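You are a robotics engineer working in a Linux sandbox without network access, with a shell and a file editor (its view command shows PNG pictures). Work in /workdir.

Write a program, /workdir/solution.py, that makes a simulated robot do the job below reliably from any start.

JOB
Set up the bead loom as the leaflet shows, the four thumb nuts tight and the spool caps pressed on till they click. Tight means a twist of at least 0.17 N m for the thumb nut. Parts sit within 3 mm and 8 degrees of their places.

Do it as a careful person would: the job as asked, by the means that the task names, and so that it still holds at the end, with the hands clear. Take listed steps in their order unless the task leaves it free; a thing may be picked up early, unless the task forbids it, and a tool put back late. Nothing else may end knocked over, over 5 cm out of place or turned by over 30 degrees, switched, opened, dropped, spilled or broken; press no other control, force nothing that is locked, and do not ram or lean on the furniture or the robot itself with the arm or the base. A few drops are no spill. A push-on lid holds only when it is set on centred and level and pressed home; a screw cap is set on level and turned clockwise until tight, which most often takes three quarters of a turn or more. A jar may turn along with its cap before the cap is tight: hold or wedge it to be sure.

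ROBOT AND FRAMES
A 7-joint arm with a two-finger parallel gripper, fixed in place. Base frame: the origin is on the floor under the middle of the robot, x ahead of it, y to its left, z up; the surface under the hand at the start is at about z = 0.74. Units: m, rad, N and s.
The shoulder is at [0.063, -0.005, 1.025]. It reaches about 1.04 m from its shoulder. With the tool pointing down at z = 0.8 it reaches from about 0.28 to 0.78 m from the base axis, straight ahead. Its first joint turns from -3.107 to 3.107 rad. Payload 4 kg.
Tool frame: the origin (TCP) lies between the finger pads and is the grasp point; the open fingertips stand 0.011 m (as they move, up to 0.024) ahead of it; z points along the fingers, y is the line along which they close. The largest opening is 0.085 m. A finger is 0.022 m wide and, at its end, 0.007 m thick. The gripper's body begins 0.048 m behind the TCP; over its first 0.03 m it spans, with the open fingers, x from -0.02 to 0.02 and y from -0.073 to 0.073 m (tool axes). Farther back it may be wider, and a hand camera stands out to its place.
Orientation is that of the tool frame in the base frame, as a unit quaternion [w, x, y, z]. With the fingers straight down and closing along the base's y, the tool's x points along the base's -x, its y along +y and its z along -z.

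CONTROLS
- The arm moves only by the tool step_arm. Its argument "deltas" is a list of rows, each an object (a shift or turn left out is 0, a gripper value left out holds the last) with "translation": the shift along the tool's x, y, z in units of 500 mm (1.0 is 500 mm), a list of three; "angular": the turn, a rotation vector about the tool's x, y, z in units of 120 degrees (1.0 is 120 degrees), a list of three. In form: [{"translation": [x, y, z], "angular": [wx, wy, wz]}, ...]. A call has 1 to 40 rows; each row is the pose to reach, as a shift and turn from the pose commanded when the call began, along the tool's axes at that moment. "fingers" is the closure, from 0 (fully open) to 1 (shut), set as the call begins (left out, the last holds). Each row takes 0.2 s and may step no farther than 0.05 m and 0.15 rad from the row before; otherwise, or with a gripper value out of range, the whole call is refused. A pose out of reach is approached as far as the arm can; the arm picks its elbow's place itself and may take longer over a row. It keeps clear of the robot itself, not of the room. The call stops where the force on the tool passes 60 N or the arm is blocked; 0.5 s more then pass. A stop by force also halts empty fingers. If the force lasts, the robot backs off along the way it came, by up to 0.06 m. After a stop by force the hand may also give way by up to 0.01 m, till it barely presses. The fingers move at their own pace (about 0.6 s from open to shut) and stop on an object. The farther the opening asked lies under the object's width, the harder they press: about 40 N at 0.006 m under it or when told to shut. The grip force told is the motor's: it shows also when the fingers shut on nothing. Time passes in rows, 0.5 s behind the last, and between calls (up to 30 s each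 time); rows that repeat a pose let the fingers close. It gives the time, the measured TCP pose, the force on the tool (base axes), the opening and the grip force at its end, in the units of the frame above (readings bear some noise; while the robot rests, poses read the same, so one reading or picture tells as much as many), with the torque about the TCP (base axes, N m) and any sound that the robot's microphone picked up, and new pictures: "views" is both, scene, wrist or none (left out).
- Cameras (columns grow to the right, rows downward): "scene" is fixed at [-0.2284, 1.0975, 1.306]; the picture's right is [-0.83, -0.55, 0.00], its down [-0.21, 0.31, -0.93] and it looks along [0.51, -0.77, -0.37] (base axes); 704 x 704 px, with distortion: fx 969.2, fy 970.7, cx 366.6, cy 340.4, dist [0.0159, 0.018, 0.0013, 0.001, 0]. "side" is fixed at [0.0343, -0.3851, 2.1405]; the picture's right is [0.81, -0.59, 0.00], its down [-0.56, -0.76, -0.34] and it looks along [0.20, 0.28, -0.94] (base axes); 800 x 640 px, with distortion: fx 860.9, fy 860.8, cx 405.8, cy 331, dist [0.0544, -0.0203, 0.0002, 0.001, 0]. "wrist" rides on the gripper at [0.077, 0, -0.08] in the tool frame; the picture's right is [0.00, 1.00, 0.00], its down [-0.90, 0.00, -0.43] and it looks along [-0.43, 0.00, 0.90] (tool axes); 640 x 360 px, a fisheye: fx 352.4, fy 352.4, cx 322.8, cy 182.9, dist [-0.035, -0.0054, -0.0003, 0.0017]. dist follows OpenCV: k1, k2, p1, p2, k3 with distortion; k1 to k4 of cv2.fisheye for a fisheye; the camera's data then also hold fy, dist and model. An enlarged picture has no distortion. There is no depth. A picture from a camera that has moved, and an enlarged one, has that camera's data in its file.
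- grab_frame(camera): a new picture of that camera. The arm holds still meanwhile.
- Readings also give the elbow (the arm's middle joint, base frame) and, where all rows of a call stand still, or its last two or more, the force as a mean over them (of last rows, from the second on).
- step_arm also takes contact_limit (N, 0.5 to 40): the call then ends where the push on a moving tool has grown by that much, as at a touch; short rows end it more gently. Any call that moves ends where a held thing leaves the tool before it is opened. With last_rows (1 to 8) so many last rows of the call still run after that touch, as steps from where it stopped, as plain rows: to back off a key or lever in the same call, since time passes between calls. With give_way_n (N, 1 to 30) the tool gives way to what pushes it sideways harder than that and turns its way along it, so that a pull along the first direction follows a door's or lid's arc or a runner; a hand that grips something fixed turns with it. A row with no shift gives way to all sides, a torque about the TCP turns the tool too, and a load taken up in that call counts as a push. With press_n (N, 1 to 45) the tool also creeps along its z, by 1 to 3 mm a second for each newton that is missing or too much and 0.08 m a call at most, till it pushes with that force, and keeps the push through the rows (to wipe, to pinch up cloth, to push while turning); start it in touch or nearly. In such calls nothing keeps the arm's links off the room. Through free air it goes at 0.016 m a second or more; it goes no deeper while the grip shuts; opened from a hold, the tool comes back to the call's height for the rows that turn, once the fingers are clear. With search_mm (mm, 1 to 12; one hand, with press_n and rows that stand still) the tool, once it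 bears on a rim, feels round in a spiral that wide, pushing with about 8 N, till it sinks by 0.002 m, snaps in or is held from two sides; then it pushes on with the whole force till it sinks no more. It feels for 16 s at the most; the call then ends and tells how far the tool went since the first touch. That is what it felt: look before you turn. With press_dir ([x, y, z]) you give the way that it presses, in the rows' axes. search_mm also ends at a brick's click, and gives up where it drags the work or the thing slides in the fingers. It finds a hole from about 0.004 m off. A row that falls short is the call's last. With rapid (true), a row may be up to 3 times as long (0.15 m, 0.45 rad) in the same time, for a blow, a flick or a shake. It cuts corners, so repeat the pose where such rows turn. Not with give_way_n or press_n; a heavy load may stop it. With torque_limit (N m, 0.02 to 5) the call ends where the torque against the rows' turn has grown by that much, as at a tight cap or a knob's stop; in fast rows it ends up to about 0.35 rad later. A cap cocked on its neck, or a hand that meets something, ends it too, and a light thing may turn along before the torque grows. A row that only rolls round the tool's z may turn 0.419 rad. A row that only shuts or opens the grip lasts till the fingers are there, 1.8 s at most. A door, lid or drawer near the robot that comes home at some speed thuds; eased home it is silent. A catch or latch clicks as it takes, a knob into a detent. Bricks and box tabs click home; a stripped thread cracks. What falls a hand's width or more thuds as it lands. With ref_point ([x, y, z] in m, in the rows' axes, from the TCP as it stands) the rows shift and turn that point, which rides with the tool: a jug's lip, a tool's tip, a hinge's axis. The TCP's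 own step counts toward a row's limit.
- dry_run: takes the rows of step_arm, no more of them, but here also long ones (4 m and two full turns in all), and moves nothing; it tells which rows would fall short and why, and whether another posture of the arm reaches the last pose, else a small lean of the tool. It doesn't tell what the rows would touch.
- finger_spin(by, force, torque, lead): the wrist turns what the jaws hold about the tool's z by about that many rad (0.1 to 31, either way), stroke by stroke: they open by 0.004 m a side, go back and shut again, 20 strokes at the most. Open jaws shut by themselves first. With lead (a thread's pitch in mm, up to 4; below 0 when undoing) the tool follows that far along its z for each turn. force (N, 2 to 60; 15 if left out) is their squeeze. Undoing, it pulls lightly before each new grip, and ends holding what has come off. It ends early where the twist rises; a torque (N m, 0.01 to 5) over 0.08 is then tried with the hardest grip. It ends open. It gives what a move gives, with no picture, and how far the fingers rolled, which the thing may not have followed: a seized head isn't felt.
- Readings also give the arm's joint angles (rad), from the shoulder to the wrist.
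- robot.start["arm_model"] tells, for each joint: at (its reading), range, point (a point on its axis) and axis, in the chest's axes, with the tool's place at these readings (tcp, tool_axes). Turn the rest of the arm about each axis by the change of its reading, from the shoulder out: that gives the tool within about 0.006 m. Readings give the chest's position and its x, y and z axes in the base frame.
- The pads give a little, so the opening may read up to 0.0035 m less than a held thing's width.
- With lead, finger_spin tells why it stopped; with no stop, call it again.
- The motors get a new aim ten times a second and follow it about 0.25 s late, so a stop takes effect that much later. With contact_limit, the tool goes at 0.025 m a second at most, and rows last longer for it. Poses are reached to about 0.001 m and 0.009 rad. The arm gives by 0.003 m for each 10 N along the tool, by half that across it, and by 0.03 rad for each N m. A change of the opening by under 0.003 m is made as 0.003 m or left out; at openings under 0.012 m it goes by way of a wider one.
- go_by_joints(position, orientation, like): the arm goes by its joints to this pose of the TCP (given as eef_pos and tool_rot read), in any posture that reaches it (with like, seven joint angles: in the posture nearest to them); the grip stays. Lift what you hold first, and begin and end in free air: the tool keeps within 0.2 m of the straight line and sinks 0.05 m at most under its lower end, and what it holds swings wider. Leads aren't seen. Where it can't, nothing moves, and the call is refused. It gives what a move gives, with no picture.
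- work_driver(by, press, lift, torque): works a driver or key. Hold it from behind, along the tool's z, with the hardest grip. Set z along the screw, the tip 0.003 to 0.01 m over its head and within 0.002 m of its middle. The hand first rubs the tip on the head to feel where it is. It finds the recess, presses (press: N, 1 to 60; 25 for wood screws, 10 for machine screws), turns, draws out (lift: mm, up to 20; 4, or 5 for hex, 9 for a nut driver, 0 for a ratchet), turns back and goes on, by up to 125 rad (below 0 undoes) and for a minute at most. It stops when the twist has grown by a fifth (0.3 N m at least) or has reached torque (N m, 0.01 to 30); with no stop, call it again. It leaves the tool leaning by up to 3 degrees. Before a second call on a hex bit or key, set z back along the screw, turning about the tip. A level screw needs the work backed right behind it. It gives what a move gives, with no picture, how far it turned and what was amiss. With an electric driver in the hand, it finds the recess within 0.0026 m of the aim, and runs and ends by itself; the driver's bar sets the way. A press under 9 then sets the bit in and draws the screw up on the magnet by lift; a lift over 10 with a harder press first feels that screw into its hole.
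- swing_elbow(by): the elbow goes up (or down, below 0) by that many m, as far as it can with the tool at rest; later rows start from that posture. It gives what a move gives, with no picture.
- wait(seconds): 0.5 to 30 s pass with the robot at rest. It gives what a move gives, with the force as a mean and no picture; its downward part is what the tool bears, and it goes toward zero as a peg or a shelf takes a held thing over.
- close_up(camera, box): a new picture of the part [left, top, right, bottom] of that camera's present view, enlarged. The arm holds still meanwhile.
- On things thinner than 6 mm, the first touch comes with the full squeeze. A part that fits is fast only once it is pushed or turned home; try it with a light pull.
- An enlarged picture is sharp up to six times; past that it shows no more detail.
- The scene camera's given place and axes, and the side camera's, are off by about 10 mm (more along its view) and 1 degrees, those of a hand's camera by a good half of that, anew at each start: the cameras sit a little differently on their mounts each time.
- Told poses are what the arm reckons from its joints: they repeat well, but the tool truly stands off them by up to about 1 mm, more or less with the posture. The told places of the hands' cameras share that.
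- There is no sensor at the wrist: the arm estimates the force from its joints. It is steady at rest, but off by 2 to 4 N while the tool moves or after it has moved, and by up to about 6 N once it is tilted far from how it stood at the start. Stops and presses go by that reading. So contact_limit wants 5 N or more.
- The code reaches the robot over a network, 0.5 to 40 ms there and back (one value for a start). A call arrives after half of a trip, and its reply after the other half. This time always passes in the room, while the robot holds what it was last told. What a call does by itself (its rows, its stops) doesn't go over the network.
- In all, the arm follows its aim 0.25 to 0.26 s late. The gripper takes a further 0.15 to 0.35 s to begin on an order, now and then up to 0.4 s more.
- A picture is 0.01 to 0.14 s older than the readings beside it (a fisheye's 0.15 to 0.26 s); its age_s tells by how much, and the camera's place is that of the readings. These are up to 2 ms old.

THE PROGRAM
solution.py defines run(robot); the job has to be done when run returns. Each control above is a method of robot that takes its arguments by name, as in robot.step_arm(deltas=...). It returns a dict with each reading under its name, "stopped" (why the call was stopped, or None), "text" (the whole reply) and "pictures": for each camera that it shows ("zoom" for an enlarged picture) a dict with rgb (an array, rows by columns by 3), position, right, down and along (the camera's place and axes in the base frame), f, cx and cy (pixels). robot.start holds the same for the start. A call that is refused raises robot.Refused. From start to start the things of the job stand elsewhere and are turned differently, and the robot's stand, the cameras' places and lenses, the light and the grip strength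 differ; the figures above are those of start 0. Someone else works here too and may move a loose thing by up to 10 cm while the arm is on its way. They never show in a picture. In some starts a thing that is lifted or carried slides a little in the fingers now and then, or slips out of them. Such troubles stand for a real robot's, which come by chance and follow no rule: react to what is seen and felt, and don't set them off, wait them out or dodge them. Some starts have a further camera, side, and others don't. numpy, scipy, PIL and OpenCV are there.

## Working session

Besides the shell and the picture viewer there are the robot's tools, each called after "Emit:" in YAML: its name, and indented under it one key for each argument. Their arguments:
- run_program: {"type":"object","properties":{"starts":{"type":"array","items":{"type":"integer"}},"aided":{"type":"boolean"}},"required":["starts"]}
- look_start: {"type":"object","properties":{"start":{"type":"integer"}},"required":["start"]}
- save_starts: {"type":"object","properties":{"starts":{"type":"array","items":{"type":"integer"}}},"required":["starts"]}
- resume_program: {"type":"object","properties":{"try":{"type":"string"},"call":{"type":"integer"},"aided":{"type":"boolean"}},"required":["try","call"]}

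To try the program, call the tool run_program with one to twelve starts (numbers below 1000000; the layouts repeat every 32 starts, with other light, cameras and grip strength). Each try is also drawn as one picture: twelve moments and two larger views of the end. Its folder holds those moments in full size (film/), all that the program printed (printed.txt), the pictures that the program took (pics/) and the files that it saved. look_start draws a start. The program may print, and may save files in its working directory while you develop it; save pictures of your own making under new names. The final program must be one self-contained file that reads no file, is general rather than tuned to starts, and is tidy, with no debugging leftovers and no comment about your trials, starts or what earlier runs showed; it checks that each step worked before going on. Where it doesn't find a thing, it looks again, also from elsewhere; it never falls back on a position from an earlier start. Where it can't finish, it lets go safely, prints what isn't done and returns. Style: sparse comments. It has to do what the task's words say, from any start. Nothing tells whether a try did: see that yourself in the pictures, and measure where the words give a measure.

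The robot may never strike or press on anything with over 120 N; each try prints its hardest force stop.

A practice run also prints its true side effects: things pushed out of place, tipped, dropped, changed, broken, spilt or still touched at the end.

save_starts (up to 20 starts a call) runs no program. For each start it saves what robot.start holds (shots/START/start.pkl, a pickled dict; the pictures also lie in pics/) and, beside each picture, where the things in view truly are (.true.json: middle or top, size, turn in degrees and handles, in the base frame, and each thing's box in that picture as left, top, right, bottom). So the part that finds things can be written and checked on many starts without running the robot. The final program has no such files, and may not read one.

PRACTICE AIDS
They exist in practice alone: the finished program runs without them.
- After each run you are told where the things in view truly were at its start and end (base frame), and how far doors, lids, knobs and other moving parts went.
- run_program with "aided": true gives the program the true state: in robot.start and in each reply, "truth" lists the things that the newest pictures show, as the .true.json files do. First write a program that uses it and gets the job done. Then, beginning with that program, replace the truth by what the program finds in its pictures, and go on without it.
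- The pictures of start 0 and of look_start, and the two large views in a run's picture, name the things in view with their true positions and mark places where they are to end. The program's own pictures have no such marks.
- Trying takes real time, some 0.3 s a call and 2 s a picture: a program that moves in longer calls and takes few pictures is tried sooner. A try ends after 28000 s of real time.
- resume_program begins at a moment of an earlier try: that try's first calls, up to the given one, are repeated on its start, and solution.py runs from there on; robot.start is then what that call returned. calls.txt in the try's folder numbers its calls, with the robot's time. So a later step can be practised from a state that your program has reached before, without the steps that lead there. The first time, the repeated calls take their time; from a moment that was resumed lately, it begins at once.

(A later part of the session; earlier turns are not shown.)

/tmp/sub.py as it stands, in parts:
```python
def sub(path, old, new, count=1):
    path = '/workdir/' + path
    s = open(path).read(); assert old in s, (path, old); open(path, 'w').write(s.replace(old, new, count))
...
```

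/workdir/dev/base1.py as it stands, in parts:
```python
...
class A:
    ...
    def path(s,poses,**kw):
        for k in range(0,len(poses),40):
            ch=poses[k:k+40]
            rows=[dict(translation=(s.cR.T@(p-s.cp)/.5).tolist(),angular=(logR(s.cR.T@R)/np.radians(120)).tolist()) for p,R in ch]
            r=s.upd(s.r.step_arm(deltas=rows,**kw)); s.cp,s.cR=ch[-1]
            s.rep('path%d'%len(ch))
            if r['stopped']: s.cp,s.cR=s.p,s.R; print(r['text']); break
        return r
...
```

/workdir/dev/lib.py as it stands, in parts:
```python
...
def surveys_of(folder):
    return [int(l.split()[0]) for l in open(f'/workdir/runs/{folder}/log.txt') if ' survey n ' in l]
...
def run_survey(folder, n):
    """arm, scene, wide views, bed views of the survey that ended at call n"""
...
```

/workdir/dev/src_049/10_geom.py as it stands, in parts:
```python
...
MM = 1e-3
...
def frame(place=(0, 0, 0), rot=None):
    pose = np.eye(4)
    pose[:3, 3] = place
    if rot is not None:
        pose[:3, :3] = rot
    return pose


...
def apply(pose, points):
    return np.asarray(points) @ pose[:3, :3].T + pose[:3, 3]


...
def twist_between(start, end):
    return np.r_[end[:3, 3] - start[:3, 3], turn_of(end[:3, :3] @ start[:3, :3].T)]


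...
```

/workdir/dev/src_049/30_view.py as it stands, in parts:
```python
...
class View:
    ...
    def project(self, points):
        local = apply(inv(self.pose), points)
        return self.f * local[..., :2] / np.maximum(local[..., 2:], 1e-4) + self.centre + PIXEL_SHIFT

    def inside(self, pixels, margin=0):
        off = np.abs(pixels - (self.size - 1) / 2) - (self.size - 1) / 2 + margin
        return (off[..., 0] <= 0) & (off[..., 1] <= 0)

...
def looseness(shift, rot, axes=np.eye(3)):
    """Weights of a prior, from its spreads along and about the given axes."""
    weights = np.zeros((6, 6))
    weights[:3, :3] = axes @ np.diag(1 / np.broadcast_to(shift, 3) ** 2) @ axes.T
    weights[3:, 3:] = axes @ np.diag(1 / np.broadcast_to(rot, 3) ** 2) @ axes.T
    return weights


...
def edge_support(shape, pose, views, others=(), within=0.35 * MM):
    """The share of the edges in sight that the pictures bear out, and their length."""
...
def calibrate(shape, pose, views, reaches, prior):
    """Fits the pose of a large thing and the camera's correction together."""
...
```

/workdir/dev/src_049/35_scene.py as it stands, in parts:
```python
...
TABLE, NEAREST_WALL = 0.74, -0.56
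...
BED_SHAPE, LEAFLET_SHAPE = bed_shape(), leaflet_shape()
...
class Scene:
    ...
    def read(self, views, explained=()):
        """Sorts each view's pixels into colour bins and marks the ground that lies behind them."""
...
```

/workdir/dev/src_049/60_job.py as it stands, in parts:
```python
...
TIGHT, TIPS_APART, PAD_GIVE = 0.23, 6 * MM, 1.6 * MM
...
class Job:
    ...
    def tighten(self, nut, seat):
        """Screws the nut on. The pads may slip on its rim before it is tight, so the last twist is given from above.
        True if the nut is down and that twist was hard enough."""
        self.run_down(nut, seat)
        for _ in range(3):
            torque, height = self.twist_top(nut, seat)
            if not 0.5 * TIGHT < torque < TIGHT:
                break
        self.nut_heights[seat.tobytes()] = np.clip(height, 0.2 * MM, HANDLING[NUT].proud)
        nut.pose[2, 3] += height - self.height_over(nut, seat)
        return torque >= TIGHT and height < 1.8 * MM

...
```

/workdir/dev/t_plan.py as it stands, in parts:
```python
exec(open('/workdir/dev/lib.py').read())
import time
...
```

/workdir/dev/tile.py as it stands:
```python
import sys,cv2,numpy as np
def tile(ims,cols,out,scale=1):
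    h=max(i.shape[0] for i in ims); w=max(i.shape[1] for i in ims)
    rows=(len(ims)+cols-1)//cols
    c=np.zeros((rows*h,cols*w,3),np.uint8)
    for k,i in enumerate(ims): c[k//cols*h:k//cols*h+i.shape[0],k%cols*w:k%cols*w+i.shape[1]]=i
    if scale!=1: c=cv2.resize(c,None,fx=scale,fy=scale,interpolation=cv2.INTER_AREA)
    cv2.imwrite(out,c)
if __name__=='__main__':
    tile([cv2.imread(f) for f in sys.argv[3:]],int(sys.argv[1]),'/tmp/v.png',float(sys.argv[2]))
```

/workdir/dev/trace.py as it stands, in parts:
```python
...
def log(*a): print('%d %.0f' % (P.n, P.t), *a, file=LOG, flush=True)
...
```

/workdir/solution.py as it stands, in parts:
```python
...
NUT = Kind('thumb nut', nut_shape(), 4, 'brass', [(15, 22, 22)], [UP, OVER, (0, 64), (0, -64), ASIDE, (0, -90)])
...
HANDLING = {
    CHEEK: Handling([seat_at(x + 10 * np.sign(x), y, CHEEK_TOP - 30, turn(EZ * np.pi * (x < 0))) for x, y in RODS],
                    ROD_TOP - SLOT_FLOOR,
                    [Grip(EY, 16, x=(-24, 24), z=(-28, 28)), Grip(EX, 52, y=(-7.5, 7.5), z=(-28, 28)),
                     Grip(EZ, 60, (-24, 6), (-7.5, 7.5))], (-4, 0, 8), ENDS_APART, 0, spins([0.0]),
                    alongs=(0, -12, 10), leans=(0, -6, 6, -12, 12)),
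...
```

View /workdir/runs/049_start160/film.png

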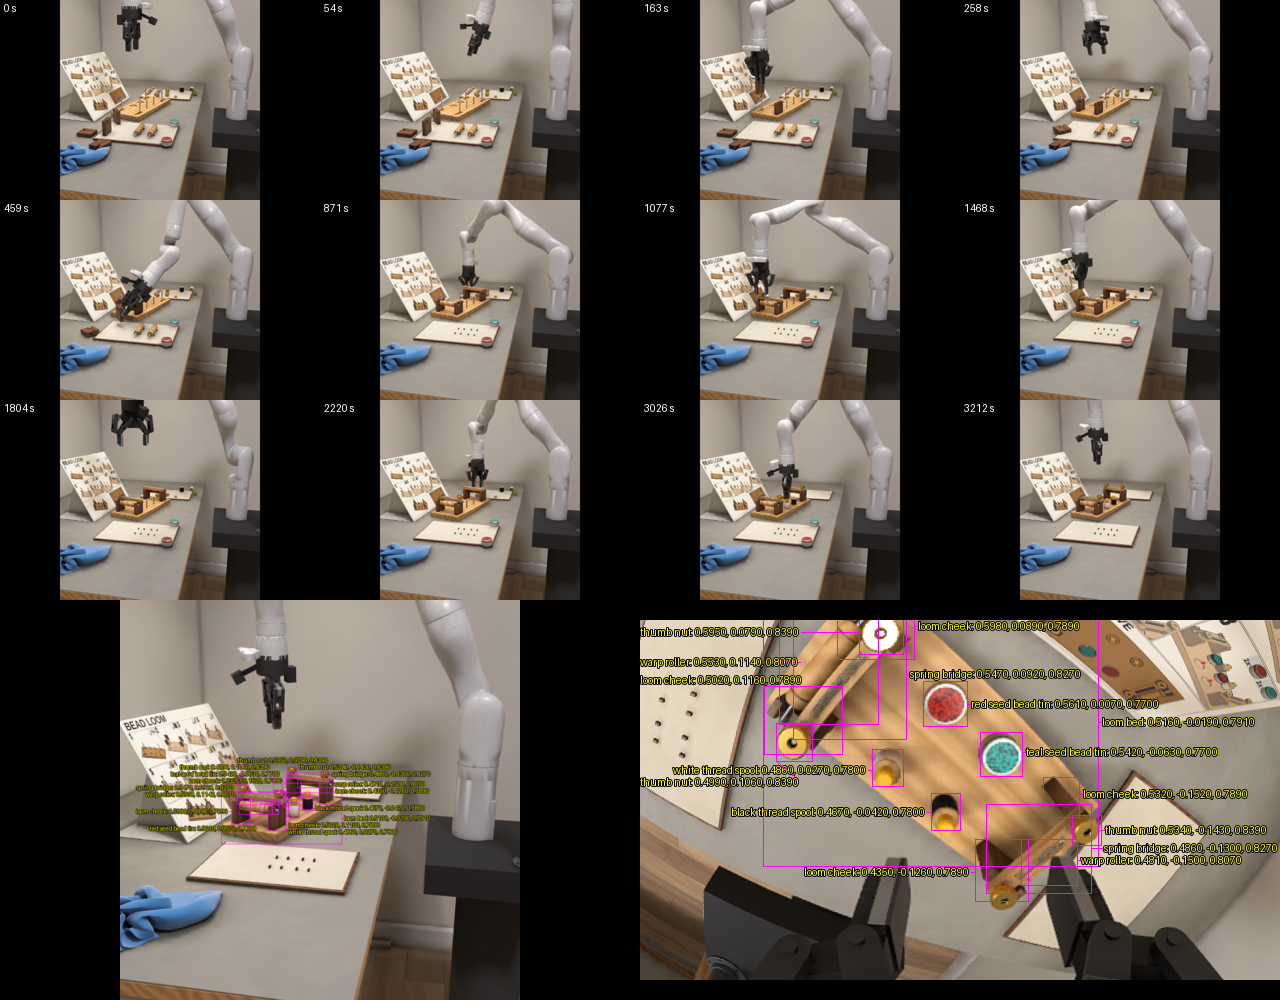

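```bash
cd /workdir; grep -E 'ran down|TIGHTEN|twist|tightened|survey|inspect thumb|bed ' runs/049_start160/log.txt | awk '$1>480' | cut -c1-150 | head -90
```

```text
490 765 bed (0.1 0.2 0.2)(0.0 -0.0 0.1) sup 0.79
505 796 bed (-0.1 0.6 -0.2)(0.0 0.0 0.1) sup 0.75
520 819 bed (-0.1 0.1 0.0)(0.1 0.0 -0.1) sup 0.74
536 841 bed (0.1 -0.8 -0.3)(0.0 0.0 -0.0) sup 0.78
551 859 bed (0.2 0.4 0.5)(-0.0 -0.0 0.0) sup 0.74
566 879 bed (-0.0 0.2 -0.2)(-0.0 0.0 0.1) sup 0.75
581 897 bed (-0.0 0.0 -0.0)(0.0 -0.0 -0.0) sup 0.76
586 908 inspect thumb nut (455.2 -363.1 757.1) tilt 0 moved (0.3 0.1 0.7) sup 0.71 
597 923 bed (-0.2 -0.2 -0.3)(-0.0 0.0 0.0) sup 0.77
612 941 bed (0.2 0.0 -0.1)(0.0 -0.0 -0.1) sup 0.90
612 941 inspect thumb nut (596.1 77.7 844.4) tilt 1 moved (0.0 -0.5 0.3) sup 0.78 SEAT (0.1 0.3 5.8) True
699 1104 ran down 14 37.99 grip 34.3
725 1127 twist z 891.0 [-1.1 -0.6  0.8] lead 0 [-0.1  -0.04 -0.06]
768 1161 twist z 871.5 [-0.6 -0.3 47.8] lead 34 [0.3  0.22 0.4 ]
779 1169 TIGHTEN True torque 0.379 h 2.1
779 1169 tightened False
800 1196 ran down 3 0.28 grip 34.9
825 1216 twist z 890.5 [0.2 0.  0. ] lead 0 [-0.03 -0.05 -0.05]
870 1251 twist z 871.8 [ 0.  -0.3 45.9] lead 32 [0.23 0.33 0.29]
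880 1259 TIGHTEN True torque 0.362 h 2.4
880 1259 tightened False
901 1286 ran down 3 0.36 grip 34.4
926 1306 twist z 891.2 [ 0.1 -0.2 -0.6] lead 0 [-0.11 -0.05 -0.12]
970 1340 twist z 871.6 [-1.4  2.  50. ] lead 34 [0.28 0.28 0.24]
981 1349 TIGHTEN True torque 0.359 h 2.2
981 1349 tightened False
1050 1446 ran down 11 10.83 grip 34.6
1076 1468 twist z 890.8 [ 0.   0.5 -1.7] lead 0 [-0.06 -0.15 -0.09]
1121 1503 twist z 871.7 [-0.8  0.4 46.5] lead 32 [0.26 0.28 0.3 ]
1131 1511 TIGHTEN True torque 0.387 h 2.3
1131 1511 tightened False
1152 1538 ran down 3 0.35 grip 35.0
1177 1558 twist z 890.8 [ 0.2 -0.7 -0.2] lead 0 [-0.01 -0.03 -0.08]
1221 1593 twist z 871.6 [-0.2 -0.6 47.7] lead 33 [0.21 0.35 0.27]
1232 1602 TIGHTEN True torque 0.347 h 2.2
1232 1602 tightened False
1253 1630 ran down 3 1.18 grip 34.2
1278 1650 twist z 890.2 [-0.2 -1.8  0.3] lead 0 [-0.12 -0.13 -0.14]
1323 1686 twist z 871.6 [ 0.9 -0.1 50.1] lead 35 [0.21 0.22 0.22]
1334 1695 TIGHTEN True torque 0.345 h 2.2
1334 1695 tightened False
1355 1725 ran down 3 1.98 grip 34.4
1381 1747 twist z 891.5 [ 0.9 -0.2  0.5] lead 0 [-0.19 -0.15 -0.11]
1425 1781 twist z 871.4 [-0.2  0.5 47.9] lead 33 [0.34 0.25 0.25]
1436 1790 TIGHTEN True torque 0.401 h 2.0
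1436 1790 tightened False
1500 1856 bed (0.0 0.2 0.5)(0.0 -0.1 -0.0) sup 0.70
1500 1856 survey n 10 fix (-6.9 -1.6 -5.9)(0.1 0.2 0.2) bed (518.5 -19.6 740.2) wall -0.738
1521 1900 ran down 3 0.93 grip 35.0
1546 1920 twist z 891.8 [0.1 0.4 0.8] lead 0 [-0.13 -0.09 -0.11]
1591 1955 twist z 871.8 [-0.6 -0.1 50.1] lead 33 [0.29 0.29 0.26]
1602 1964 TIGHTEN True torque 0.386 h 1.5
1602 1964 tightened True
1606 1972 inspect thumb nut (440.8 -274.4 756.9) tilt 2 moved (-0.2 0.1 0.4) sup 0.77 
1617 1988 bed (-0.5 0.5 -0.1)(0.0 0.0 -0.0) sup 0.76
1632 2005 bed (-0.5 -0.3 -0.2)(0.0 -0.0 -0.0) sup 0.85
1632 2005 inspect thumb nut (499.0 104.8 844.7) tilt 1 moved (0.2 -0.5 0.5) sup 0.77 SEAT (0.3 -0.0 5.7) True
1712 2150 ran down 13 37.57 grip 35.0
1737 2169 twist z 891.3 [ 0.5 -0.4  0.8] lead 0 [-0.03  0.   -0.01]
1780 2203 twist z 871.6 [-1.9 -1.  49. ] lead 27 [0.34 0.31 0.33]
1790 2211 TIGHTEN True torque 0.325 h 1.7
1790 2211 tightened True
1794 2217 inspect thumb nut (492.6 -247.6 756.7) tilt 0 moved (-0.6 -0.6 -0.3) sup 0.80 
1805 2231 bed (0.2 0.6 -0.2)(-0.1 0.1 -0.0) sup 0.81
1820 2249 bed (0.1 -0.5 0.1)(-0.0 -0.0 -0.2) sup 0.81
1820 2249 inspect thumb nut (535.9 -143.1 844.4) tilt 1 moved (-0.1 -0.8 -0.4) sup 0.74 SEAT (0.3 0.0 5.6) True
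1901 2394 ran down 13 37.99 grip 35.1
1927 2416 twist z 891.8 [-0.6 -0.6  0.1] lead 0 [-0.    0.02  0.04]
1970 2449 twist z 871.4 [-1.   0.5 48.1] lead 30 [0.27 0.37 0.39]
1980 2457 TIGHTEN True torque 0.369 h 1.8
1980 2457 tightened True
1984 2464 inspect thumb nut (283.1 -363.8 749.6) tilt 65 moved (-0.8 1.4 -2.1) sup 0.71 
2002 2498 inspect thumb nut (441.9 -348.2 757.3) tilt 0 moved (-1.6 -3.0 -1.0) sup 0.78 
2013 2512 bed (-0.4 -0.1 0.3)(0.0 0.0 0.0) sup 0.83
2026 2528 bed (0.3 0.3 0.2)(-0.0 -0.0 0.1) sup 0.88
2026 2528 inspect thumb nut (439.4 -117.1 844.9) tilt 2 moved (0.3 -0.4 0.8) sup 0.78 SEAT (-0.0 0.1 5.5) True
2107 2678 ran down 13 38.00 grip 34.7
2133 2699 twist z 891.6 [-2.3  0.4  0.3] lead 0 [ 0.06 -0.05 -0.12]
2175 2732 twist z 871.3 [-0.5  0.4 49.7] lead 25 [0.31 0.36 0.3 ]
2184 2740 TIGHTEN True torque 0.360 h 1.1
2184 2740 tightened True
2199 2761 bed (-0.7 -0.1 -0.1)(-0.0 -0.0 -0.3) sup 0.86
2214 2781 bed (-0.1 0.2 -0.1)(-0.0 -0.0 -0.0) sup 0.86
2289 2874 bed (0.0 0.1 0.3)(0.1 -0.0 -0.0) sup 0.70
2289 2874 survey n 5 fix (-6.9 -1.6 -5.9)(0.1 0.2 0.2) bed (517.1 -18.8 739.7) wall -0.736
2325 2950 bed (-0.1 0.2 0.6)(-0.0 -0.0 -0.0) sup 0.84
2338 2967 bed (-0.5 -0.0 -0.5)(0.0 -0.0 -0.1) sup 0.83
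2353 2990 bed (0.5 -0.3 0.4)(-0.0 -0.0 0.1) sup 0.85
2368 3010 bed (-0.0 -0.0 0.2)(-0.0 0.0 -0.0) sup 0.95
2390 3033 bed (-0.1 0.0 0.5)(0.0 0.0 -0.0) sup 0.95
```

```bash
cd /workdir; for d in runs/03[79]_* runs/042_* runs/047_* runs/049_*; do [ -f $d/log.txt ] || continue; echo "$(basename $d) bedz $(grep 'survey n' $d/log.txt | head -1 | sed -E 's/.*bed \([^ ]+ [^ ]+ ([^)]+)\).*/\1/') : $(grep -E 'TIGHTEN|ran down' $d/log.txt | awk '/ran down/{printf "| %s ", $6} /TIGHTEN/{printf "%s/%s ", $6,$8}')"; done | cut -c1-230
```

```text
037_start0 bedz 740.7 : | 37.98 0.335/0.5 | 37.99 0.172/0.5 | 0.45 0.279/0.7 | 37.77 0.319/0.9 | 37.43 0.331/1.1 
037_start1 bedz 740.9 : | 37.51 0.361/0.7 | 37.99 0.205/0.2 | 37.99 0.231/0.7 | 37.66 0.359/-0.1 
037_start26 bedz 740.7 : | 30.47 0.011/1.0 | 6.90 0.237/0.0 | 37.50 0.295/0.6 | 37.99 0.299/0.6 | 37.99 0.293/0.5 
037_start3 bedz 740.6 : | 17.99 0.049/3.4 | 20.12 0.210/0.7 | 37.75 0.289/0.3 | 37.99 0.285/1.0 | 38.00 0.254/0.1 
037_start4 bedz 740.7 : | 38.00 0.200/0.7 | 38.00 0.363/-0.1 | 38.00 0.130/0.7 | 5.18 0.133/0.5 | 3.86 0.195/0.4 | 3.20 0.322/0.4 | 38.00 0.144/0.5 | 3.89 0.231/0.6 
037_start5 bedz 740.1 : | 37.99 0.356/0.8 | 37.94 0.273/0.6 | 38.00 0.321/0.4 | 38.00 0.174/0.4 | 0.20 0.268/0.3 
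039_start38 bedz 740.6 : | 37.99 0.397/0.2 | 38.00 0.320/-0.2 | 38.00 0.295/-0.6 | 38.00 0.370/0.2 
039_start39 bedz 740.0 : | 37.99 0.369/0.5 | 37.99 0.200/0.6 0.446/0.8 | 37.92 0.191/1.1 0.413/1.0 | 37.53 0.379/0.6 
039_start40 bedz 740.4 : | 37.96 0.363/0.4 | 37.99 0.322/0.9 | 37.99 0.263/0.5 | 37.99 0.320/0.5 
039_start41 bedz 741.1 : | 37.99 0.257/0.4 | 38.00 0.326/0.5 | 37.99 0.328/0.8 | 38.00 0.353/0.6 
039_start42 bedz 740.9 : | 37.90 0.312/-0.1 | 37.99 0.355/-0.1 | 37.91 0.334/0.2 | 37.99 0.300/-0.3 
039_start43 bedz 740.0 : 
039_start44 bedz 740.7 : | 37.73 0.262/0.2 | 37.79 0.328/0.3 | 37.76 0.361/-0.0 | 37.99 0.420/0.4 
039_start45 bedz 740.6 : | 37.99 0.307/0.6 | 37.99 0.313/0.8 | 37.99 0.369/0.2 | 38.00 0.328/-0.0 
039_start46 bedz 740.5 : | 37.96 0.264/0.4 | 37.99 0.237/1.6 | 37.99 0.359/0.1 | 37.91 0.315/0.3 
039_start47 bedz 740.6 : 
042_start41 bedz 741.3 : | 37.98 0.276/0.6 | 37.98 0.344/0.2 | 37.63 0.306/0.7 | 37.80 0.305/0.7 
042_start43 bedz 740.8 : | 37.99 0.198/0.3 0.268/0.5 | 38.00 0.343/0.7 | 38.00 0.411/0.4 | 36.74 -0.051/0.7 | 2.23 0.298/0.7 
042_start47 bedz 740.5 : | 38.00 0.331/0.4 | 37.92 0.444/0.6 | 37.69 0.418/0.6 | 38.00 0.319/0.6 
042_start48 bedz 740.6 : | 37.99 0.405/0.5 | 37.92 0.459/1.0 | 38.00 0.393/0.2 | 38.01 0.343/0.8 
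042_start49 bedz 740.5 : | 38.00 0.314/0.1 | 38.01 0.330/0.9 | 38.00 0.369/0.9 | 38.00 0.378/-0.4 
042_start50 bedz 740.6 : | 37.99 0.296/1.3 | 38.00 0.334/0.5 | 38.00 0.367/0.4 | 37.67 0.394/0.6 
042_start51 bedz 740.7 : | 37.99 0.395/0.7 | 38.00 0.347/0.6 | 37.91 0.252/0.1 | 37.77 0.350/0.9 
042_start52 bedz 740.4 : | 37.99 0.314/0.8 | 38.00 0.414/0.7 | 38.00 0.424/0.7 | 38.00 0.356/0.5 
047_start117 bedz 740.9 : | 37.77 0.350/-0.5 | 37.99 0.288/-0.3 | 38.00 0.309/-0.4 | 37.99 0.324/-0.5 
047_start118 bedz 740.1 : | 37.99 0.242/0.7 | 37.73 0.370/0.9 | 38.00 0.232/0.6 | 38.00 0.256/0.4 
047_start119 bedz 740.9 : | 37.99 0.344/0.6 | 37.99 0.380/0.4 | 38.00 0.340/0.3 | 37.95 0.361/0.6 
047_start120 bedz 740.6 : | 28.52 0.054/1.3 | 8.65 0.268/-0.1 | 37.97 0.243/-0.9 | 38.00 0.339/-0.4 | 38.00 0.209/-0.5 0.194/-0.4 0.378/-0.5 
047_start121 bedz 740.4 : | 37.97 0.380/0.3 | 37.99 0.300/0.5 | 37.98 0.384/0.9 | 37.71 0.358/1.0 
047_start125 bedz 740.6 : | 38.00 0.388/-0.3 | 37.99 0.312/-0.0 | 38.00 0.456/0.5 | 38.00 0.136/-0.0 0.220/-0.0 0.453/0.2 
047_start126 bedz 740.5 : | 38.00 0.203/0.2 0.284/0.2 | 38.00 0.228/0.4 0.246/0.3 | 37.99 0.300/0.7 | 37.79 0.314/0.5 
047_start127 bedz 740.7 : | 37.79 0.344/0.7 | 37.99 0.336/0.9 | 37.99 0.286/0.5 | 37.99 0.316/-0.3 
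049_start160 bedz 740.1 : | 37.99 0.379/2.1 | 0.28 0.362/2.4 | 0.36 0.359/2.2 | 10.83 0.387/2.3 | 0.35 0.347/2.2 | 1.18 0.345/2.2 | 1.98 0.401/2.0 | 0.93 0.386/1.5 | 37.57 0.325/1.7 | 37.99 0.369/1.8 | 38.00 0.360/1.1 
049_start161 bedz 740.1 : | 38.00 0.309/1.1 | 37.93 0.302/1.5 | 37.93 0.189/1.3 0.290/1.4 | 37.75 0.270/1.0 
049_start162 bedz 739.1 : | 37.99 0.318/1.9 | 12.73 0.356/1.8 | 37.99 0.344/1.4 | 38.00 0.386/1.7 | 38.00 0.341/1.7 
049_start163 bedz 739.9 : | 37.99 0.300/1.2 | 38.01 0.322/1.4 | 38.00 0.266/0.9 | 38.00 0.290/1.5 
049_start164 bedz 740.0 : | 38.00 0.364/0.8 | 37.79 0.363/0.5 | 37.94 0.257/1.3 | 37.97 0.266/1.6 
049_start187 bedz 740.9 : | 37.94 0.367/0.4 | 37.74 0.404/0.7 | 37.99 0.257/0.1 | 37.99 0.278/0.0 
049_start188 bedz 740.3 : | 37.99 0.423/1.2 | 37.99 0.291/0.9 | 38.00 0.385/1.2 | 38.00 0.310/0.7 
049_start191 bedz 740.2 : | 38.01 0.323/1.1 | 38.00 0.300/0.7 | 38.00 0.313/0.7 | 37.99 0.265/0.8 
```

```bash
cd /workdir; for d in runs/037_* runs/042_* runs/04[3478]_* runs/049_*; do [ -f $d/log.txt ] || continue; echo "$(basename $d) $(grep 'survey n' $d/log.txt | head -1 | sed -E 's/.*(fix .*bed )\([^ ]+ [^ ]+ ([^)]+)\).*/\1\2/') : $(grep -E 'twist z' $d/log.txt | awk '$5<880{printf "%s ", $5}')"; done | cut -c1-170
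```

```text
037_start0 fix (3.0 -6.5 9.3)(-0.2 0.4 -0.0) bed 740.7 : 871.5 871.6 871.8 871.5 871.3 
037_start1 fix (2.6 4.1 -7.9)(-0.5 0.1 -0.3) bed 740.9 : 871.1 871.1 870.9 870.8 
037_start26 fix (0.4 2.7 2.7)(0.0 -0.1 0.2) bed 740.7 : 871.9 870.9 870.9 871.1 870.9 
037_start3 fix (-2.9 3.8 -5.4)(-0.3 -0.4 0.5) bed 740.6 : 873.8 871.1 870.9 871.1 871.0 
037_start4 fix (-1.8 8.5 8.7)(-0.3 0.0 0.0) bed 740.7 : 870.8 870.8 871.1 870.9 870.8 870.8 870.8 870.9 
037_start5 fix (-0.6 -1.7 6.4)(0.2 -0.2 0.0) bed 740.1 : 870.9 870.9 871.0 871.1 871.0 
042_start41 fix (-2.5 -3.6 0.9)(0.1 0.3 0.1) bed 741.3 : 871.5 871.5 871.6 871.6 
042_start43 fix (3.0 2.6 1.3)(0.2 0.4 -0.1) bed 740.8 : 871.2 871.4 871.3 871.2 871.3 871.3 
042_start47 fix (3.1 4.0 -4.2)(-0.5 0.9 -0.6) bed 740.5 : 870.7 871.1 870.9 871.0 
042_start48 fix (-1.7 3.2 2.4)(-0.1 0.2 -0.3) bed 740.6 : 871.3 871.4 871.3 871.4 
042_start49 fix (1.1 -6.4 -3.4)(0.2 0.2 0.0) bed 740.5 : 870.9 871.1 870.8 870.7 
042_start50 fix (0.1 1.0 -2.0)(0.3 0.2 0.3) bed 740.6 : 871.3 871.2 871.2 871.2 
042_start51 fix (-1.7 0.8 -9.2)(0.0 -0.3 0.3) bed 740.7 : 870.8 871.1 871.2 871.1 
042_start52 fix (-1.6 0.0 -5.8)(-0.4 0.1 0.9) bed 740.4 : 870.9 871.0 871.0 870.9 
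043_start53 fix (-3.4 -0.7 3.3)(0.3 -0.3 0.4) bed 739.8 : 
043_start54 fix (-2.0 4.4 -16.0)(-0.3 -0.2 0.0) bed 740.5 : 
043_start55 fix (0.4 4.1 0.0)(0.1 0.7 -0.0) bed 740.9 : 
043_start56 fix (-9.4 -1.2 -2.4)(-0.3 0.5 -0.0) bed 740.6 : 
043_start57 fix (-2.3 -1.1 19.1)(-0.5 -0.1 0.1) bed 740.4 : 
043_start58 fix (-2.0 -0.0 -6.0)(0.1 -0.3 0.1) bed 740.8 : 
043_start59 fix (4.5 1.5 -0.9)(0.0 -0.0 -0.8) bed 740.7 : 
043_start60 fix (-3.0 3.0 4.8)(-0.1 -0.5 0.5) bed 740.1 : 
044_start85 fix (-2.2 -4.7 0.3)(-0.1 -0.0 -0.1) bed 740.1 : 
044_start86 fix (-1.9 -3.4 -3.8)(0.5 -0.8 -0.0) bed 740.4 : 
044_start87 fix (0.8 -1.0 -13.7)(0.6 0.4 -0.2) bed 740.3 : 
044_start88 fix (0.3 -0.5 9.2)(0.2 -0.2 -0.5) bed 740.6 : 
044_start89 fix (3.1 7.3 -8.4)(-0.4 0.2 0.0) bed 740.4 : 
044_start90 fix (-4.4 3.3 2.7)(-0.4 -0.1 -0.2) bed 740.8 : 
044_start91 fix (-0.8 -3.7 1.1)(0.3 -0.7 -0.4) bed 740.8 : 
044_start92 fix (1.6 -3.3 -2.7)(0.5 -0.1 -0.1) bed 740.0 : 
047_start117 fix (-1.7 -1.3 -6.8)(-0.3 0.1 -0.1) bed 740.9 : 870.6 870.5 870.6 870.7 
047_start118 fix (-2.7 -3.3 -10.0)(-0.4 -0.3 -0.3) bed 740.1 : 870.7 871.0 870.7 870.7 
047_start119 fix (4.5 3.3 0.6)(0.5 -0.2 -0.1) bed 740.9 : 871.2 871.4 871.2 871.3 
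047_start120 fix (5.4 3.9 5.8)(-0.2 -0.1 -0.0) bed 740.6 : 871.7 870.3 870.5 870.3 870.6 870.7 870.6 
047_start121 fix (1.3 4.1 -7.6)(-0.5 -0.0 -0.1) bed 740.4 : 871.1 871.1 871.2 871.5 
047_start125 fix (-2.1 1.2 -16.1)(-0.3 0.2 -0.5) bed 740.6 : 870.9 871.0 871.0 870.9 870.9 871.1 
047_start126 fix (1.3 2.2 -0.0)(0.4 0.6 0.0) bed 740.5 : 871.0 871.0 871.0 870.9 871.0 871.1 
047_start127 fix (-1.6 3.2 -4.9)(-0.6 -0.3 -0.3) bed 740.7 : 870.9 870.8 870.7 870.8 
048_start131 fix (0.3 -1.6 -8.2)(0.2 -0.1 0.7) bed 739.9 : 
048_start133 fix (3.0 5.6 3.0)(0.5 0.1 -0.1) bed 740.7 : 
048_start135 fix (-4.3 0.8 -2.1)(-0.8 -0.6 0.1) bed 741.1 : 
048_start137 fix (8.0 0.3 9.4)(0.2 -0.3 0.1) bed 739.8 : 
048_start142 fix (0.1 0.8 1.9)(0.6 0.5 -0.1) bed 740.8 : 
048_start148 fix (-0.1 8.2 -0.2)(0.0 -0.1 0.4) bed 740.2 : 
048_start155 fix (-0.4 -1.7 -1.1)(0.3 -0.4 -0.3) bed 740.5 : 
048_start159 fix (3.4 5.7 10.0)(-0.2 -0.2 0.2) bed 739.9 : 
049_start160 fix (-6.9 -1.6 -5.9)(0.1 0.2 0.2) bed 740.1 : 871.5 871.8 871.6 871.7 871.6 871.6 871.4 871.8 871.6 871.4 871.3 
049_start161 fix (0.4 2.7 1.2)(-0.2 -0.0 0.1) bed 740.1 : 870.9 870.9 871.1 871.2 870.9 
049_start162 fix (3.5 -4.6 -4.9)(0.5 -0.3 -0.2) bed 739.1 : 870.9 870.8 870.9 870.8 870.8 
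049_start163 fix (-10.2 -2.6 4.1)(0.1 -0.1 -0.8) bed 739.9 : 871.4 871.5 871.2 871.2 
049_start164 fix (3.4 0.2 10.1)(0.8 0.3 0.5) bed 740.0 : 870.9 870.8 870.8 870.9 
049_start187 fix (-3.0 2.1 3.0)(0.7 -0.3 0.2) bed 740.9 : 871.0 871.1 871.1 871.0 
049_start188 fix (-3.2 2.7 7.0)(0.3 -0.3 -0.2) bed 740.3 : 871.4 871.2 871.2 871.3 
049_start191 fix (-0.1 0.3 -0.8)(-0.3 0.4 0.7) bed 740.2 : 871.1 871.0 870.8 870.9 
```

```bash
cd /workdir; python3 - <<'E'
import glob,re,numpy as np,os
for d in sorted(glob.glob('runs/04[279]_*')):
    L=open(d+'/log.txt').read().split('\n')
    z=None; zs=[]; left=[]; seat=[]; fails=0
    for l in L:
        m=re.search(r'survey n .*bed \([^ ]+ [^ ]+ ([^)]+)\)',l)
        if m: z=float(m[1]); zs.append(z)
        m=re.match(r'\d+ \d+ bed \([^ ]+ [^ ]+ ([^)]+)\)',l)
        if m and z: z+=float(m[1]); zs.append(z)
        m=re.search(r'slide (\w+) off \([^ ]+ [^ ]+ ([^)]+)\)',l)
        if m: left.append(-float(m[2])); fails+=m[1]=='False'
        m=re.search(r'inspect (.*?) \(.*SEAT \([^ ]+ [^ ]+ ([^)]+)\) True',l)
        if m and 'nut' not in m[1] and 'cap' not in m[1]: seat.append(float(m[2]))
    left=np.array(left); plain=left[left<3.5]
    print(os.path.basename(d),'bed z %.1f..%.1f'%(min(zs),max(zs)),'fails',fails,'left',np.round(np.sort(left)[::-1],1)[:9],'seat %.1f..%.1f'%(min(seat),max(seat)))
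E
```

```text
042_start41 bed z 740.7..742.6 fails 0 left [ 5.8  5.4  5.1  5.   1.7  1.4  0.6  0.6 -0.5] seat -1.3..0.8
042_start43 bed z 740.1..741.5 fails 0 left [ 5.1  5.1  5.   4.8  1.5  1.4  0.5 -0.  -0.4] seat -1.1..0.9
042_start47 bed z 740.2..741.2 fails 0 left [ 5.6  5.5  5.4  5.1  1.2  1.  -0.  -0.1 -0.1] seat -0.8..0.7
042_start48 bed z 740.1..741.8 fails 0 left [ 5.8  5.2  5.   4.9  1.5  1.4 -0.5 -0.6 -0.7] seat -1.0..0.6
042_start49 bed z 740.1..741.4 fails 0 left [ 5.8  5.3  5.3  5.   1.7  1.4  0.2 -0.3 -0.6] seat -1.3..1.2
042_start50 bed z 740.0..741.2 fails 0 left [ 5.1  4.8  4.7  3.7  1.1  0.9 -0.5 -0.6 -0.6] seat -1.1..0.5
042_start51 bed z 740.2..741.4 fails 0 left [ 5.   5.   5.   4.2  1.5  1.4 -0.2 -0.3 -0.7] seat -1.9..0.6
042_start52 bed z 739.8..741.2 fails 0 left [ 5.4  5.2  5.1  5.1  2.   1.6 -0.1 -0.3 -0.5] seat -0.9..0.9
047_start117 bed z 740.1..742.2 fails 0 left [ 5.8  5.5  5.1  4.5  1.8  1.4 -0.2 -0.3 -0.3] seat -0.9..0.8
047_start118 bed z 739.7..740.8 fails 0 left [ 5.3  5.2  5.2  5.1  2.   1.7  0.7 -0.1 -0.6] seat -0.6..0.9
047_start119 bed z 740.6..741.4 fails 0 left [ 6.6  5.5  5.1  4.9  1.4  1.2  0.2 -0.3 -0.4] seat -0.7..1.2
047_start120 bed z 740.5..741.8 fails 0 left [ 5.6  5.3  5.2  4.5  1.8  1.8  0.8  0.4 -0.2] seat -1.2..0.7
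047_start121 bed z 740.0..741.1 fails 0 left [ 5.1  5.1  5.1  5.   1.8  1.5  0.3 -0.1 -0.4] seat -0.9..0.6
047_start125 bed z 739.9..741.4 fails 0 left [ 5.7  5.1  5.1  5.   1.9  1.7 -0.2 -0.4 -0.5] seat -0.9..0.5
047_start126 bed z 739.5..741.3 fails 0 left [ 5.6  5.4  5.3  4.7  1.8  0.8 -0.  -0.5 -0.6] seat -1.0..0.3
047_start127 bed z 740.0..741.5 fails 0 left [ 6.2  5.3  5.2  4.9  1.7  1.7 -0.3 -0.5 -0.5] seat -1.4..0.6
049_start160 bed z 739.4..740.9 fails 0 left [ 6.1  5.5  5.   5.   1.8  1.4  1.3 -0.2 -0.3] seat -1.1..0.8
049_start161 bed z 739.4..741.0 fails 0 left [ 5.4  5.4  5.2  5.1  1.8  1.7  0.6 -0.3 -0.5] seat -1.0..1.1
049_start162 bed z 738.3..740.0 fails 0 left [ 5.7  5.3  5.3  5.1  2.1  1.6  1.6  0.2 -0.2] seat -0.9..0.5
049_start163 bed z 739.6..741.0 fails 0 left [ 5.   4.9  4.9  4.5  1.8  1.8  0.4 -0.  -0.1] seat -1.3..0.9
049_start164 bed z 739.6..741.2 fails 0 left [ 5.9  5.3  5.1  4.5  1.2  1.2 -0.2 -0.4 -0.4] seat -1.3..0.8
049_start187 bed z 740.3..742.0 fails 0 left [ 5.2  4.6  4.6  4.4  1.3  1.2 -0.5 -0.6 -0.7] seat -1.3..0.7
049_start188 bed z 739.8..741.1 fails 0 left [ 5.3  5.   4.9  4.7  1.7  1.6  0.1 -0.5 -0.7] seat -1.2..0.6
049_start191 bed z 740.0..741.5 fails 0 left [ 6.   5.2  4.8  4.7  2.1  1.8  1.6 -0.3 -0.6] seat -1.3..1.0
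```

```bash
cd /workdir; grep -E 'slide|jiggle|pick|SEAT' runs/049_start162/log.txt | cut -c1-140 | head -70
```

```text
71 112 pick True lean 0 fit w 16.1/16.0 F 17.4 q3 -0.16
86 136 slide True off (0.4 -0.2 0.5)(-0.3 -1.0 -0.0) F (0.9 0.6 1.8)
92 143 inspect cheek (569.7 -178.7 787.8) tilt 0 moved (0.0 -1.0 0.2) sup 0.83 SEAT (-0.6 0.6 -0.3) True
102 160 pick True lean 0 fit w 16.1/16.0 F 17.4 q3 -0.36
117 187 slide True off (-0.1 0.3 1.1)(-0.0 -0.4 0.1) F (-3.9 2.9 3.4)
123 194 inspect cheek (383.8 -10.9 787.9) tilt 0 moved (0.2 -0.3 0.2) sup 0.78 SEAT (-0.1 0.3 -0.9) True
133 211 pick True lean 0 fit w 16.1/16.0 F 17.4 q3 -0.47
148 237 slide True off (-1.4 0.4 1.4)(0.2 0.5 -0.2) F (-0.9 1.3 0.4)
154 244 inspect cheek (450.7 63.7 788.2) tilt 1 moved (1.1 -1.0 1.1) sup 0.75 SEAT (-0.4 0.0 -0.8) True
164 261 pick True lean 11 fit w 16.1/16.0 F 16.9 q3 -0.41
176 283 slide True off (0.2 0.0 -0.2)(0.3 -0.1 0.1) F (0.1 0.9 2.1)
182 290 inspect cheek (636.1 -103.1 788.2) tilt 0 moved (0.3 -0.3 0.7) sup 0.78 SEAT (0.2 -0.1 0.1) True
192 306 pick True lean 1 fit w 21.6/22.0 F 21.0 q3 -0.50
206 328 slide True off (0.3 0.5 0.7)(-0.3 0.2 -0.1) F (-2.2 0.6 4.5)
212 341 inspect roller (408.5 34.9 806.0) tilt 90 moved (-0.4 0.2 0.4) sup 0.64 SEAT (-0.1 -0.2 -0.6) True
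222 358 pick True lean 0 fit w 21.6/22.0 F 20.8 q3 -0.29
237 385 jiggle 0.0012 sank 0.5 [-1.7  0.7  6. ]
242 394 jiggle 0.0012 sank 0.3 [-1.4  0.1  3.7]
246 398 slide True off (0.2 0.0 -1.6)(0.0 0.2 0.2) F (-0.7 0.7 -0.6)
252 404 inspect roller (611.9 -149.0 805.9) tilt 90 moved (-0.5 -0.6 -2.1) sup 0.64 SEAT (-0.0 0.5 -0.3) True
262 420 pick True lean 3 fit w 18.0/18.0 F 27.1 q3 0.14
274 441 slide True off (0.2 0.3 1.0)(-0.2 0.2 0.2) F (-1.1 0.6 5.2)
280 448 inspect bridge (425.4 19.6 824.0) tilt 1 moved (0.2 -0.5 0.5) sup 0.76 SEAT (-0.7 -0.1 -0.3) True
290 464 pick True lean 1 fit w 18.0/18.0 F 22.5 q3 0.17
304 485 slide True off (0.1 -0.3 0.9)(-0.1 -0.3 0.0) F (-0.6 -1.3 3.5)
310 492 inspect bridge (595.7 -134.5 824.0) tilt 0 moved (0.1 -0.4 0.5) sup 0.81 SEAT (-0.1 0.6 -0.6) True
320 508 pick True lean 1 fit w 24.7/25.8 F 15.4 q3 0.09
335 529 slide True off (0.2 -0.6 -5.7)(-0.4 0.4 0.0) F (-0.7 -0.5 5.7)
341 536 inspect thumb nut (458.3 57.3 844.0) tilt 0 moved (0.4 -0.4 0.2) sup 0.84 SEAT (-0.0 0.1 5.8) True
631 900 pick True lean 0 fit w 24.7/25.8 F 15.7 q3 0.12
645 916 slide True off (-0.6 -0.3 -5.1)(-0.2 0.6 -0.0) F (-1.9 0.4 5.2)
651 923 inspect thumb nut (391.5 -15.7 843.9) tilt 1 moved (0.3 -0.3 0.1) sup 0.83 SEAT (0.1 0.2 5.2) True
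815 1146 pick True lean 0 fit w 24.7/25.8 F 15.9 q3 0.43
828 1160 slide True off (-0.4 -0.4 -5.3)(0.2 0.6 0.0) F (-0.8 0.3 5.0)
834 1167 inspect thumb nut (561.0 -170.4 843.8) tilt 1 moved (0.3 -0.7 0.4) sup 0.85 SEAT (-0.1 0.0 5.5) True
1005 1405 pick True lean 1 fit w 24.7/25.8 F 15.9 q3 0.34
1019 1423 slide True off (-0.2 -0.2 -5.3)(0.3 0.4 -0.3) F (-0.9 0.0 4.0)
1025 1429 inspect thumb nut (628.3 -97.0 843.8) tilt 1 moved (0.4 -0.6 0.4) sup 0.82 SEAT (0.0 0.1 5.5) True
1210 1674 pick True lean 0 fit w 25.9/26.5 F 21.1 q3 0.09
1221 1691 slide True off (-0.3 -0.5 0.2)(-0.0 -0.2 -0.1) F (-1.4 -0.4 4.9)
1227 1698 inspect black spool (508.6 -111.7 779.0) tilt 0 moved (0.5 -0.5 0.7) sup 0.80 SEAT (-0.4 -0.0 0.5) True
1238 1718 pick True lean 43 down w 25.7/26.5 F 18.0 q3 0.14
1256 1750 pick True lean 0 fit w 25.9/26.5 F 18.6 q3 0.10
1270 1769 slide True off (-0.7 0.0 0.3)(-0.1 0.1 -0.0) F (-0.7 -0.3 2.2)
1276 1777 inspect white spool (455.3 -63.9 778.8) tilt 0 moved (0.8 -0.7 0.5) sup 0.75 SEAT (-0.6 0.1 0.4) True
1286 1791 pick True lean 1 fit w 15.6/16.0 F 23.0 q3 0.14
1298 1807 slide True off (0.7 -0.2 -2.1)(0.1 0.0 0.2) F (-0.7 1.3 3.8)
1304 1813 inspect spool cap (508.1 -112.2 803.9) tilt 1 moved (-0.7 -0.2 -1.0) sup 0.85 SEAT (-0.3 0.1 1.2) True
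1327 1838 inspect spool cap (508.3 -111.8 803.2) tilt 0 moved (0.2 0.4 -0.7) sup 0.81 SEAT (-0.2 -0.0 0.2) True
1337 1856 pick True lean 51 down w 16.1/16.0 F 23.0 q3 1.00
1356 1889 pick True lean 12 down w 15.6/16.0 F 23.4 q3 -0.71
1376 1926 pick True lean 0 fit w 16.1/16.0 F 23.3 q3 -0.58
1390 1947 slide True off (0.2 -0.1 -1.6)(0.2 0.4 -0.4) F (0.5 0.0 3.6)
1397 1956 inspect spool cap (455.0 -63.2 804.5) tilt 0 moved (-0.4 0.0 -0.2) sup 0.81 SEAT (-0.0 0.1 1.3) True
1415 1977 inspect spool cap (454.8 -62.9 803.0) tilt 0 moved (-0.2 0.2 -1.5) sup 0.85 SEAT (0.1 0.0 -0.1) True
1425 1994 pick True lean 18 fit w 37.7/38.2 F 18.7 q3 -0.67
1440 2019 slide True off (0.2 -0.2 0.9)(-0.2 0.2 0.3) F (0.6 -0.1 2.0)
1446 2026 inspect teal tin (560.9 -54.4 768.8) tilt 1 moved (0.0 -0.5 0.3) sup 0.89 SEAT (-0.5 0.0 -0.5) True
1456 2039 pick True lean 1 fit w 37.7/38.2 F 21.3 q3 -0.12
1470 2059 slide True off (0.3 -0.4 0.7)(0.1 0.3 -0.0) F (-0.8 -0.5 5.5)
1476 2066 inspect red tin (508.0 -5.8 768.9) tilt 1 moved (0.1 -0.7 0.3) sup 0.87 SEAT (-0.6 -0.4 -0.9) True
1480 2070 inspect roller (408.3 35.7 806.6) tilt 89 moved (-0.1 0.1 -0.2) sup 0.60 SEAT (-0.2 0.4 -0.4) True
1484 2075 inspect roller (610.7 -148.6 805.9) tilt 90 moved (-0.6 -0.5 -1.0) sup 0.64 SEAT (-0.1 0.6 -0.8) True
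1488 2080 inspect teal tin (560.7 -54.6 768.8) tilt 1 moved (0.1 -1.2 -0.9) sup 0.93 SEAT (-0.5 0.3 -0.7) True
1492 2085 inspect red tin (508.0 -5.7 768.5) tilt 0 moved (0.7 -0.2 -1.0) sup 0.84 SEAT (-0.5 -0.1 -0.3) True
```

```bash
cd /workdir; for k in 161 164; do echo "== $k"; grep -B5 -A7 -E "XX inspect" runs/049_start$k/log.txt | grep -vE ' bed \(|twist' | cut -c1-150; done
```

```text
== 161
321 482 inspect thumb nut (453.8 -273.5 755.8) tilt 0 moved (0.1 0.6 -1.0) sup 0.84 
323 486 pick False lean 0 fit w 38.1/25.8 F 0.0 q3 -0.03
323 486 -- done thumb nut 8
327 491 unconfirmed thumb nut 0.00
327 491 HUNT thumb nut 2 0.84 None
327 491 XX inspect Trouble('the thumb nut is not where it was')
333 508 unwind (1.1 0.6 -0.0 0.8 0.0 1.7 1.6)
390 564 unconfirmed thumb nut 0.12
390 564 unconfirmed thumb nut 0.15
390 564 unconfirmed thumb nut 0.12
390 564 unconfirmed thumb nut 0.15
== 164
1026 1431 TIGHTEN True torque 0.257 h 1.3
1026 1431 tightened True
1026 1431 -- done thumb nut 11
1030 1436 unconfirmed thumb nut 0.06
1030 1436 HUNT thumb nut 2 0.70 None
1030 1436 XX inspect Trouble('the thumb nut is not where it was')
1087 1494 unconfirmed thumb nut 0.10
1091 1515 inspect thumb nut (592.6 -261.3 757.1) tilt 0 moved (0.0 0.0 0.6) sup 0.80 
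1097 1524    ! step_arm stopped in row 2: the held thing left the tool F [0.8, 2.1, 1.6] w 0.018
1097 1524 XX slip at (592.1 -261.2 804.5) front 390
1097 1524 XX watch_hold Trouble('the thumb nut slipped out of the fingers')
```

```bash
cd /workdir; cat > /tmp/z.py <<'E'
import sys
exec(open('/workdir/dev/lib.py').read())
for folder in sys.argv[1:]:
    n=surveys_of(folder)[0]
    arm,s,wide,bed=run_survey(folder,n)
    views=wide+bed; fix0=arm.fix.copy()
    marks=apply(s.bed,BED_SHAPE.patches[:,:3]); vs=[v for v in views if v.inside(v.project(marks)).mean()>.15]
    out=[]
    for sz in (1.5,.4,.15):
        arm.fix=fix0.copy()
        p=calibrate(BED_SHAPE,frame([*s.bed[:2,3],TABLE],s.bed[:3,:3]),vs,[1.5,1,1,.6,.6,.4,.4],looseness([.03,.03,sz*MM],[.003,.003,.2]))
        out.append('z %.1f dfix %s sup %.3f'%(p[2,3]*1e3,np.round(twist_between(fix0,arm.fix)[:3]*1e3,1),edge_support(BED_SHAPE,p,vs)[0]))
    print(folder,len(vs),' | '.join(out),flush=True)
E
(python3 /tmp/z.py 049_start160 049_start162 049_start163 047_start117 & python3 /tmp/z.py 049_start161 049_start187 042_start41 047_start118; wait) 2>&1 | tail -12
```

```text
049_start161 26 z 740.1 dfix [0. 0. 0.] sup 0.776 | z 740.0 dfix [ 0. -0.  0.] sup 0.776 | z 740.0 dfix [-0.  -0.   0.1] sup 0.775
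049_start160 25 z 740.1 dfix [ 0. -0.  0.] sup 0.750 | z 740.0 dfix [ 0.  -0.   0.1] sup 0.751 | z 740.0 dfix [ 0.  -0.   0.1] sup 0.750
049_start187 25 z 740.9 dfix [-0.  0. -0.] sup 0.746 | z 740.4 dfix [-0.  -0.3  0.5] sup 0.738 | z 740.1 dfix [-0.  -0.4  0.7] sup 0.729
049_start162 26 z 739.1 dfix [-0.  0.  0.] sup 0.756 | z 739.7 dfix [ 0.   0.2 -0.5] sup 0.745 | z 739.9 dfix [-0.   0.3 -0.8] sup 0.734
042_start41 23 z 741.3 dfix [-0.  0. -0.] sup 0.747 | z 740.5 dfix [ 0.  -0.5  0.7] sup 0.734 | z 740.1 dfix [ 0.1 -0.7  1.1] sup 0.717
049_start163 27 z 739.9 dfix [-0. -0. -0.] sup 0.803 | z 739.9 dfix [-0.   0.  -0.1] sup 0.803 | z 740.0 dfix [-0.   0.  -0.1] sup 0.802
047_start118 23 z 740.1 dfix [ 0. -0.  0.] sup 0.834 | z 740.1 dfix [-0.  -0.1  0.1] sup 0.833 | z 740.0 dfix [-0.  -0.1  0.1] sup 0.833
047_start117 26 z 740.9 dfix [0. 0. 0.] sup 0.775 | z 740.4 dfix [-0.  -0.3  0.4] sup 0.766 | z 740.1 dfix [-0.  -0.4  0.7] sup 0.755
```

```bash
cd /workdir; python3 - <<'E'
exec(open('/workdir/dev/sub.py').read())
sub('/workdir/src/60_job.py', "return torque >= TIGHT and height < 1.8 * MM", "return torque >= TIGHT and height < 0.6 * HANDLING[NUT].proud")
E
diff -r dev/src_049 src; ./build.sh; rm -rf dev/src_050; cp -r src dev/src_050; cp solution.py dev/final_050.py; grep -nE "open\(|pickle|truth|^import|^from|print\(" solution.py; grep -n '#' solution.py | cut -c1-130
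```

```text
2528 solution.py
2:import copy
3:import functools
4:import itertools
6:import cv2
7:import numpy as np
8:from scipy import ndimage
9:from scipy.spatial.transform import Rotation
2494:                print(f'Looking again: {trouble}.')
2513:                print(f'Ending: {trouble}.')
2515:        print('Not done: ' + ', '.join(left) + '.' if left else 'The loom is set up.')
16:# ---------------------------------------------------------------- geometry
117:# ---------------------------------------------------------------- models of the things
119:# Modes of each colour: lightness, red over green and green over blue (logs, against the table), then their spreads.
273:# The bed's frame: on the table under its middle, x along it, the wells at -y.
424:# ---------------------------------------------------------------- pictures and fitting
609:            # Each view may be off a little by itself, as the arm's own reckoning is.
618:# ---------------------------------------------------------------- finding the things
1053:# ---------------------------------------------------------------- finding a fallen part by its edges
1165:# ---------------------------------------------------------------- the arm
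1472:# ---------------------------------------------------------------- room for the hand
1539:# ---------------------------------------------------------------- choosing grasps, places and ways
1587:# In the leaflet's order.
1909:# ---------------------------------------------------------------- the job
1932:    # ------------------------------------------------------------ moving
2011:    # ------------------------------------------------------------ looking
2155:    # ------------------------------------------------------------ handling
2290:    # ------------------------------------------------------------ securing
2376:    # ------------------------------------------------------------ the order of things
Traceback (most recent call last):
  File "<stdin>", line 2, in <module>
  File "<string>", line 3, in sub
FileNotFoundError: [Errno 2] No such file or directory: '/workdir//workdir/src/60_job.py'
```

```bash
cd /workdir; python3 - <<'E'
exec(open('/workdir/dev/sub.py').read())
sub('src/60_job.py', "return torque >= TIGHT and height < 1.8 * MM", "return torque >= TIGHT and height < 0.6 * HANDLING[NUT].proud")
E
diff -r dev/src_049 src; ./build.sh; rm -rf dev/src_050; cp -r src dev/src_050; cp solution.py dev/final_050.py; grep -n "torque >= TIGHT" solution.py; tail -6 solution.py
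```

```text
diff -r dev/src_049/60_job.py src/60_job.py
451c451
<         return torque >= TIGHT and height < 1.8 * MM
---
>         return torque >= TIGHT and height < 0.6 * HANDLING[NUT].proud
2528 solution.py
2357:        return torque >= TIGHT and height < 0.6 * HANDLING[NUT].proud


def run(robot):
    job = Job(robot)
    job.work()
    job.finish()
```

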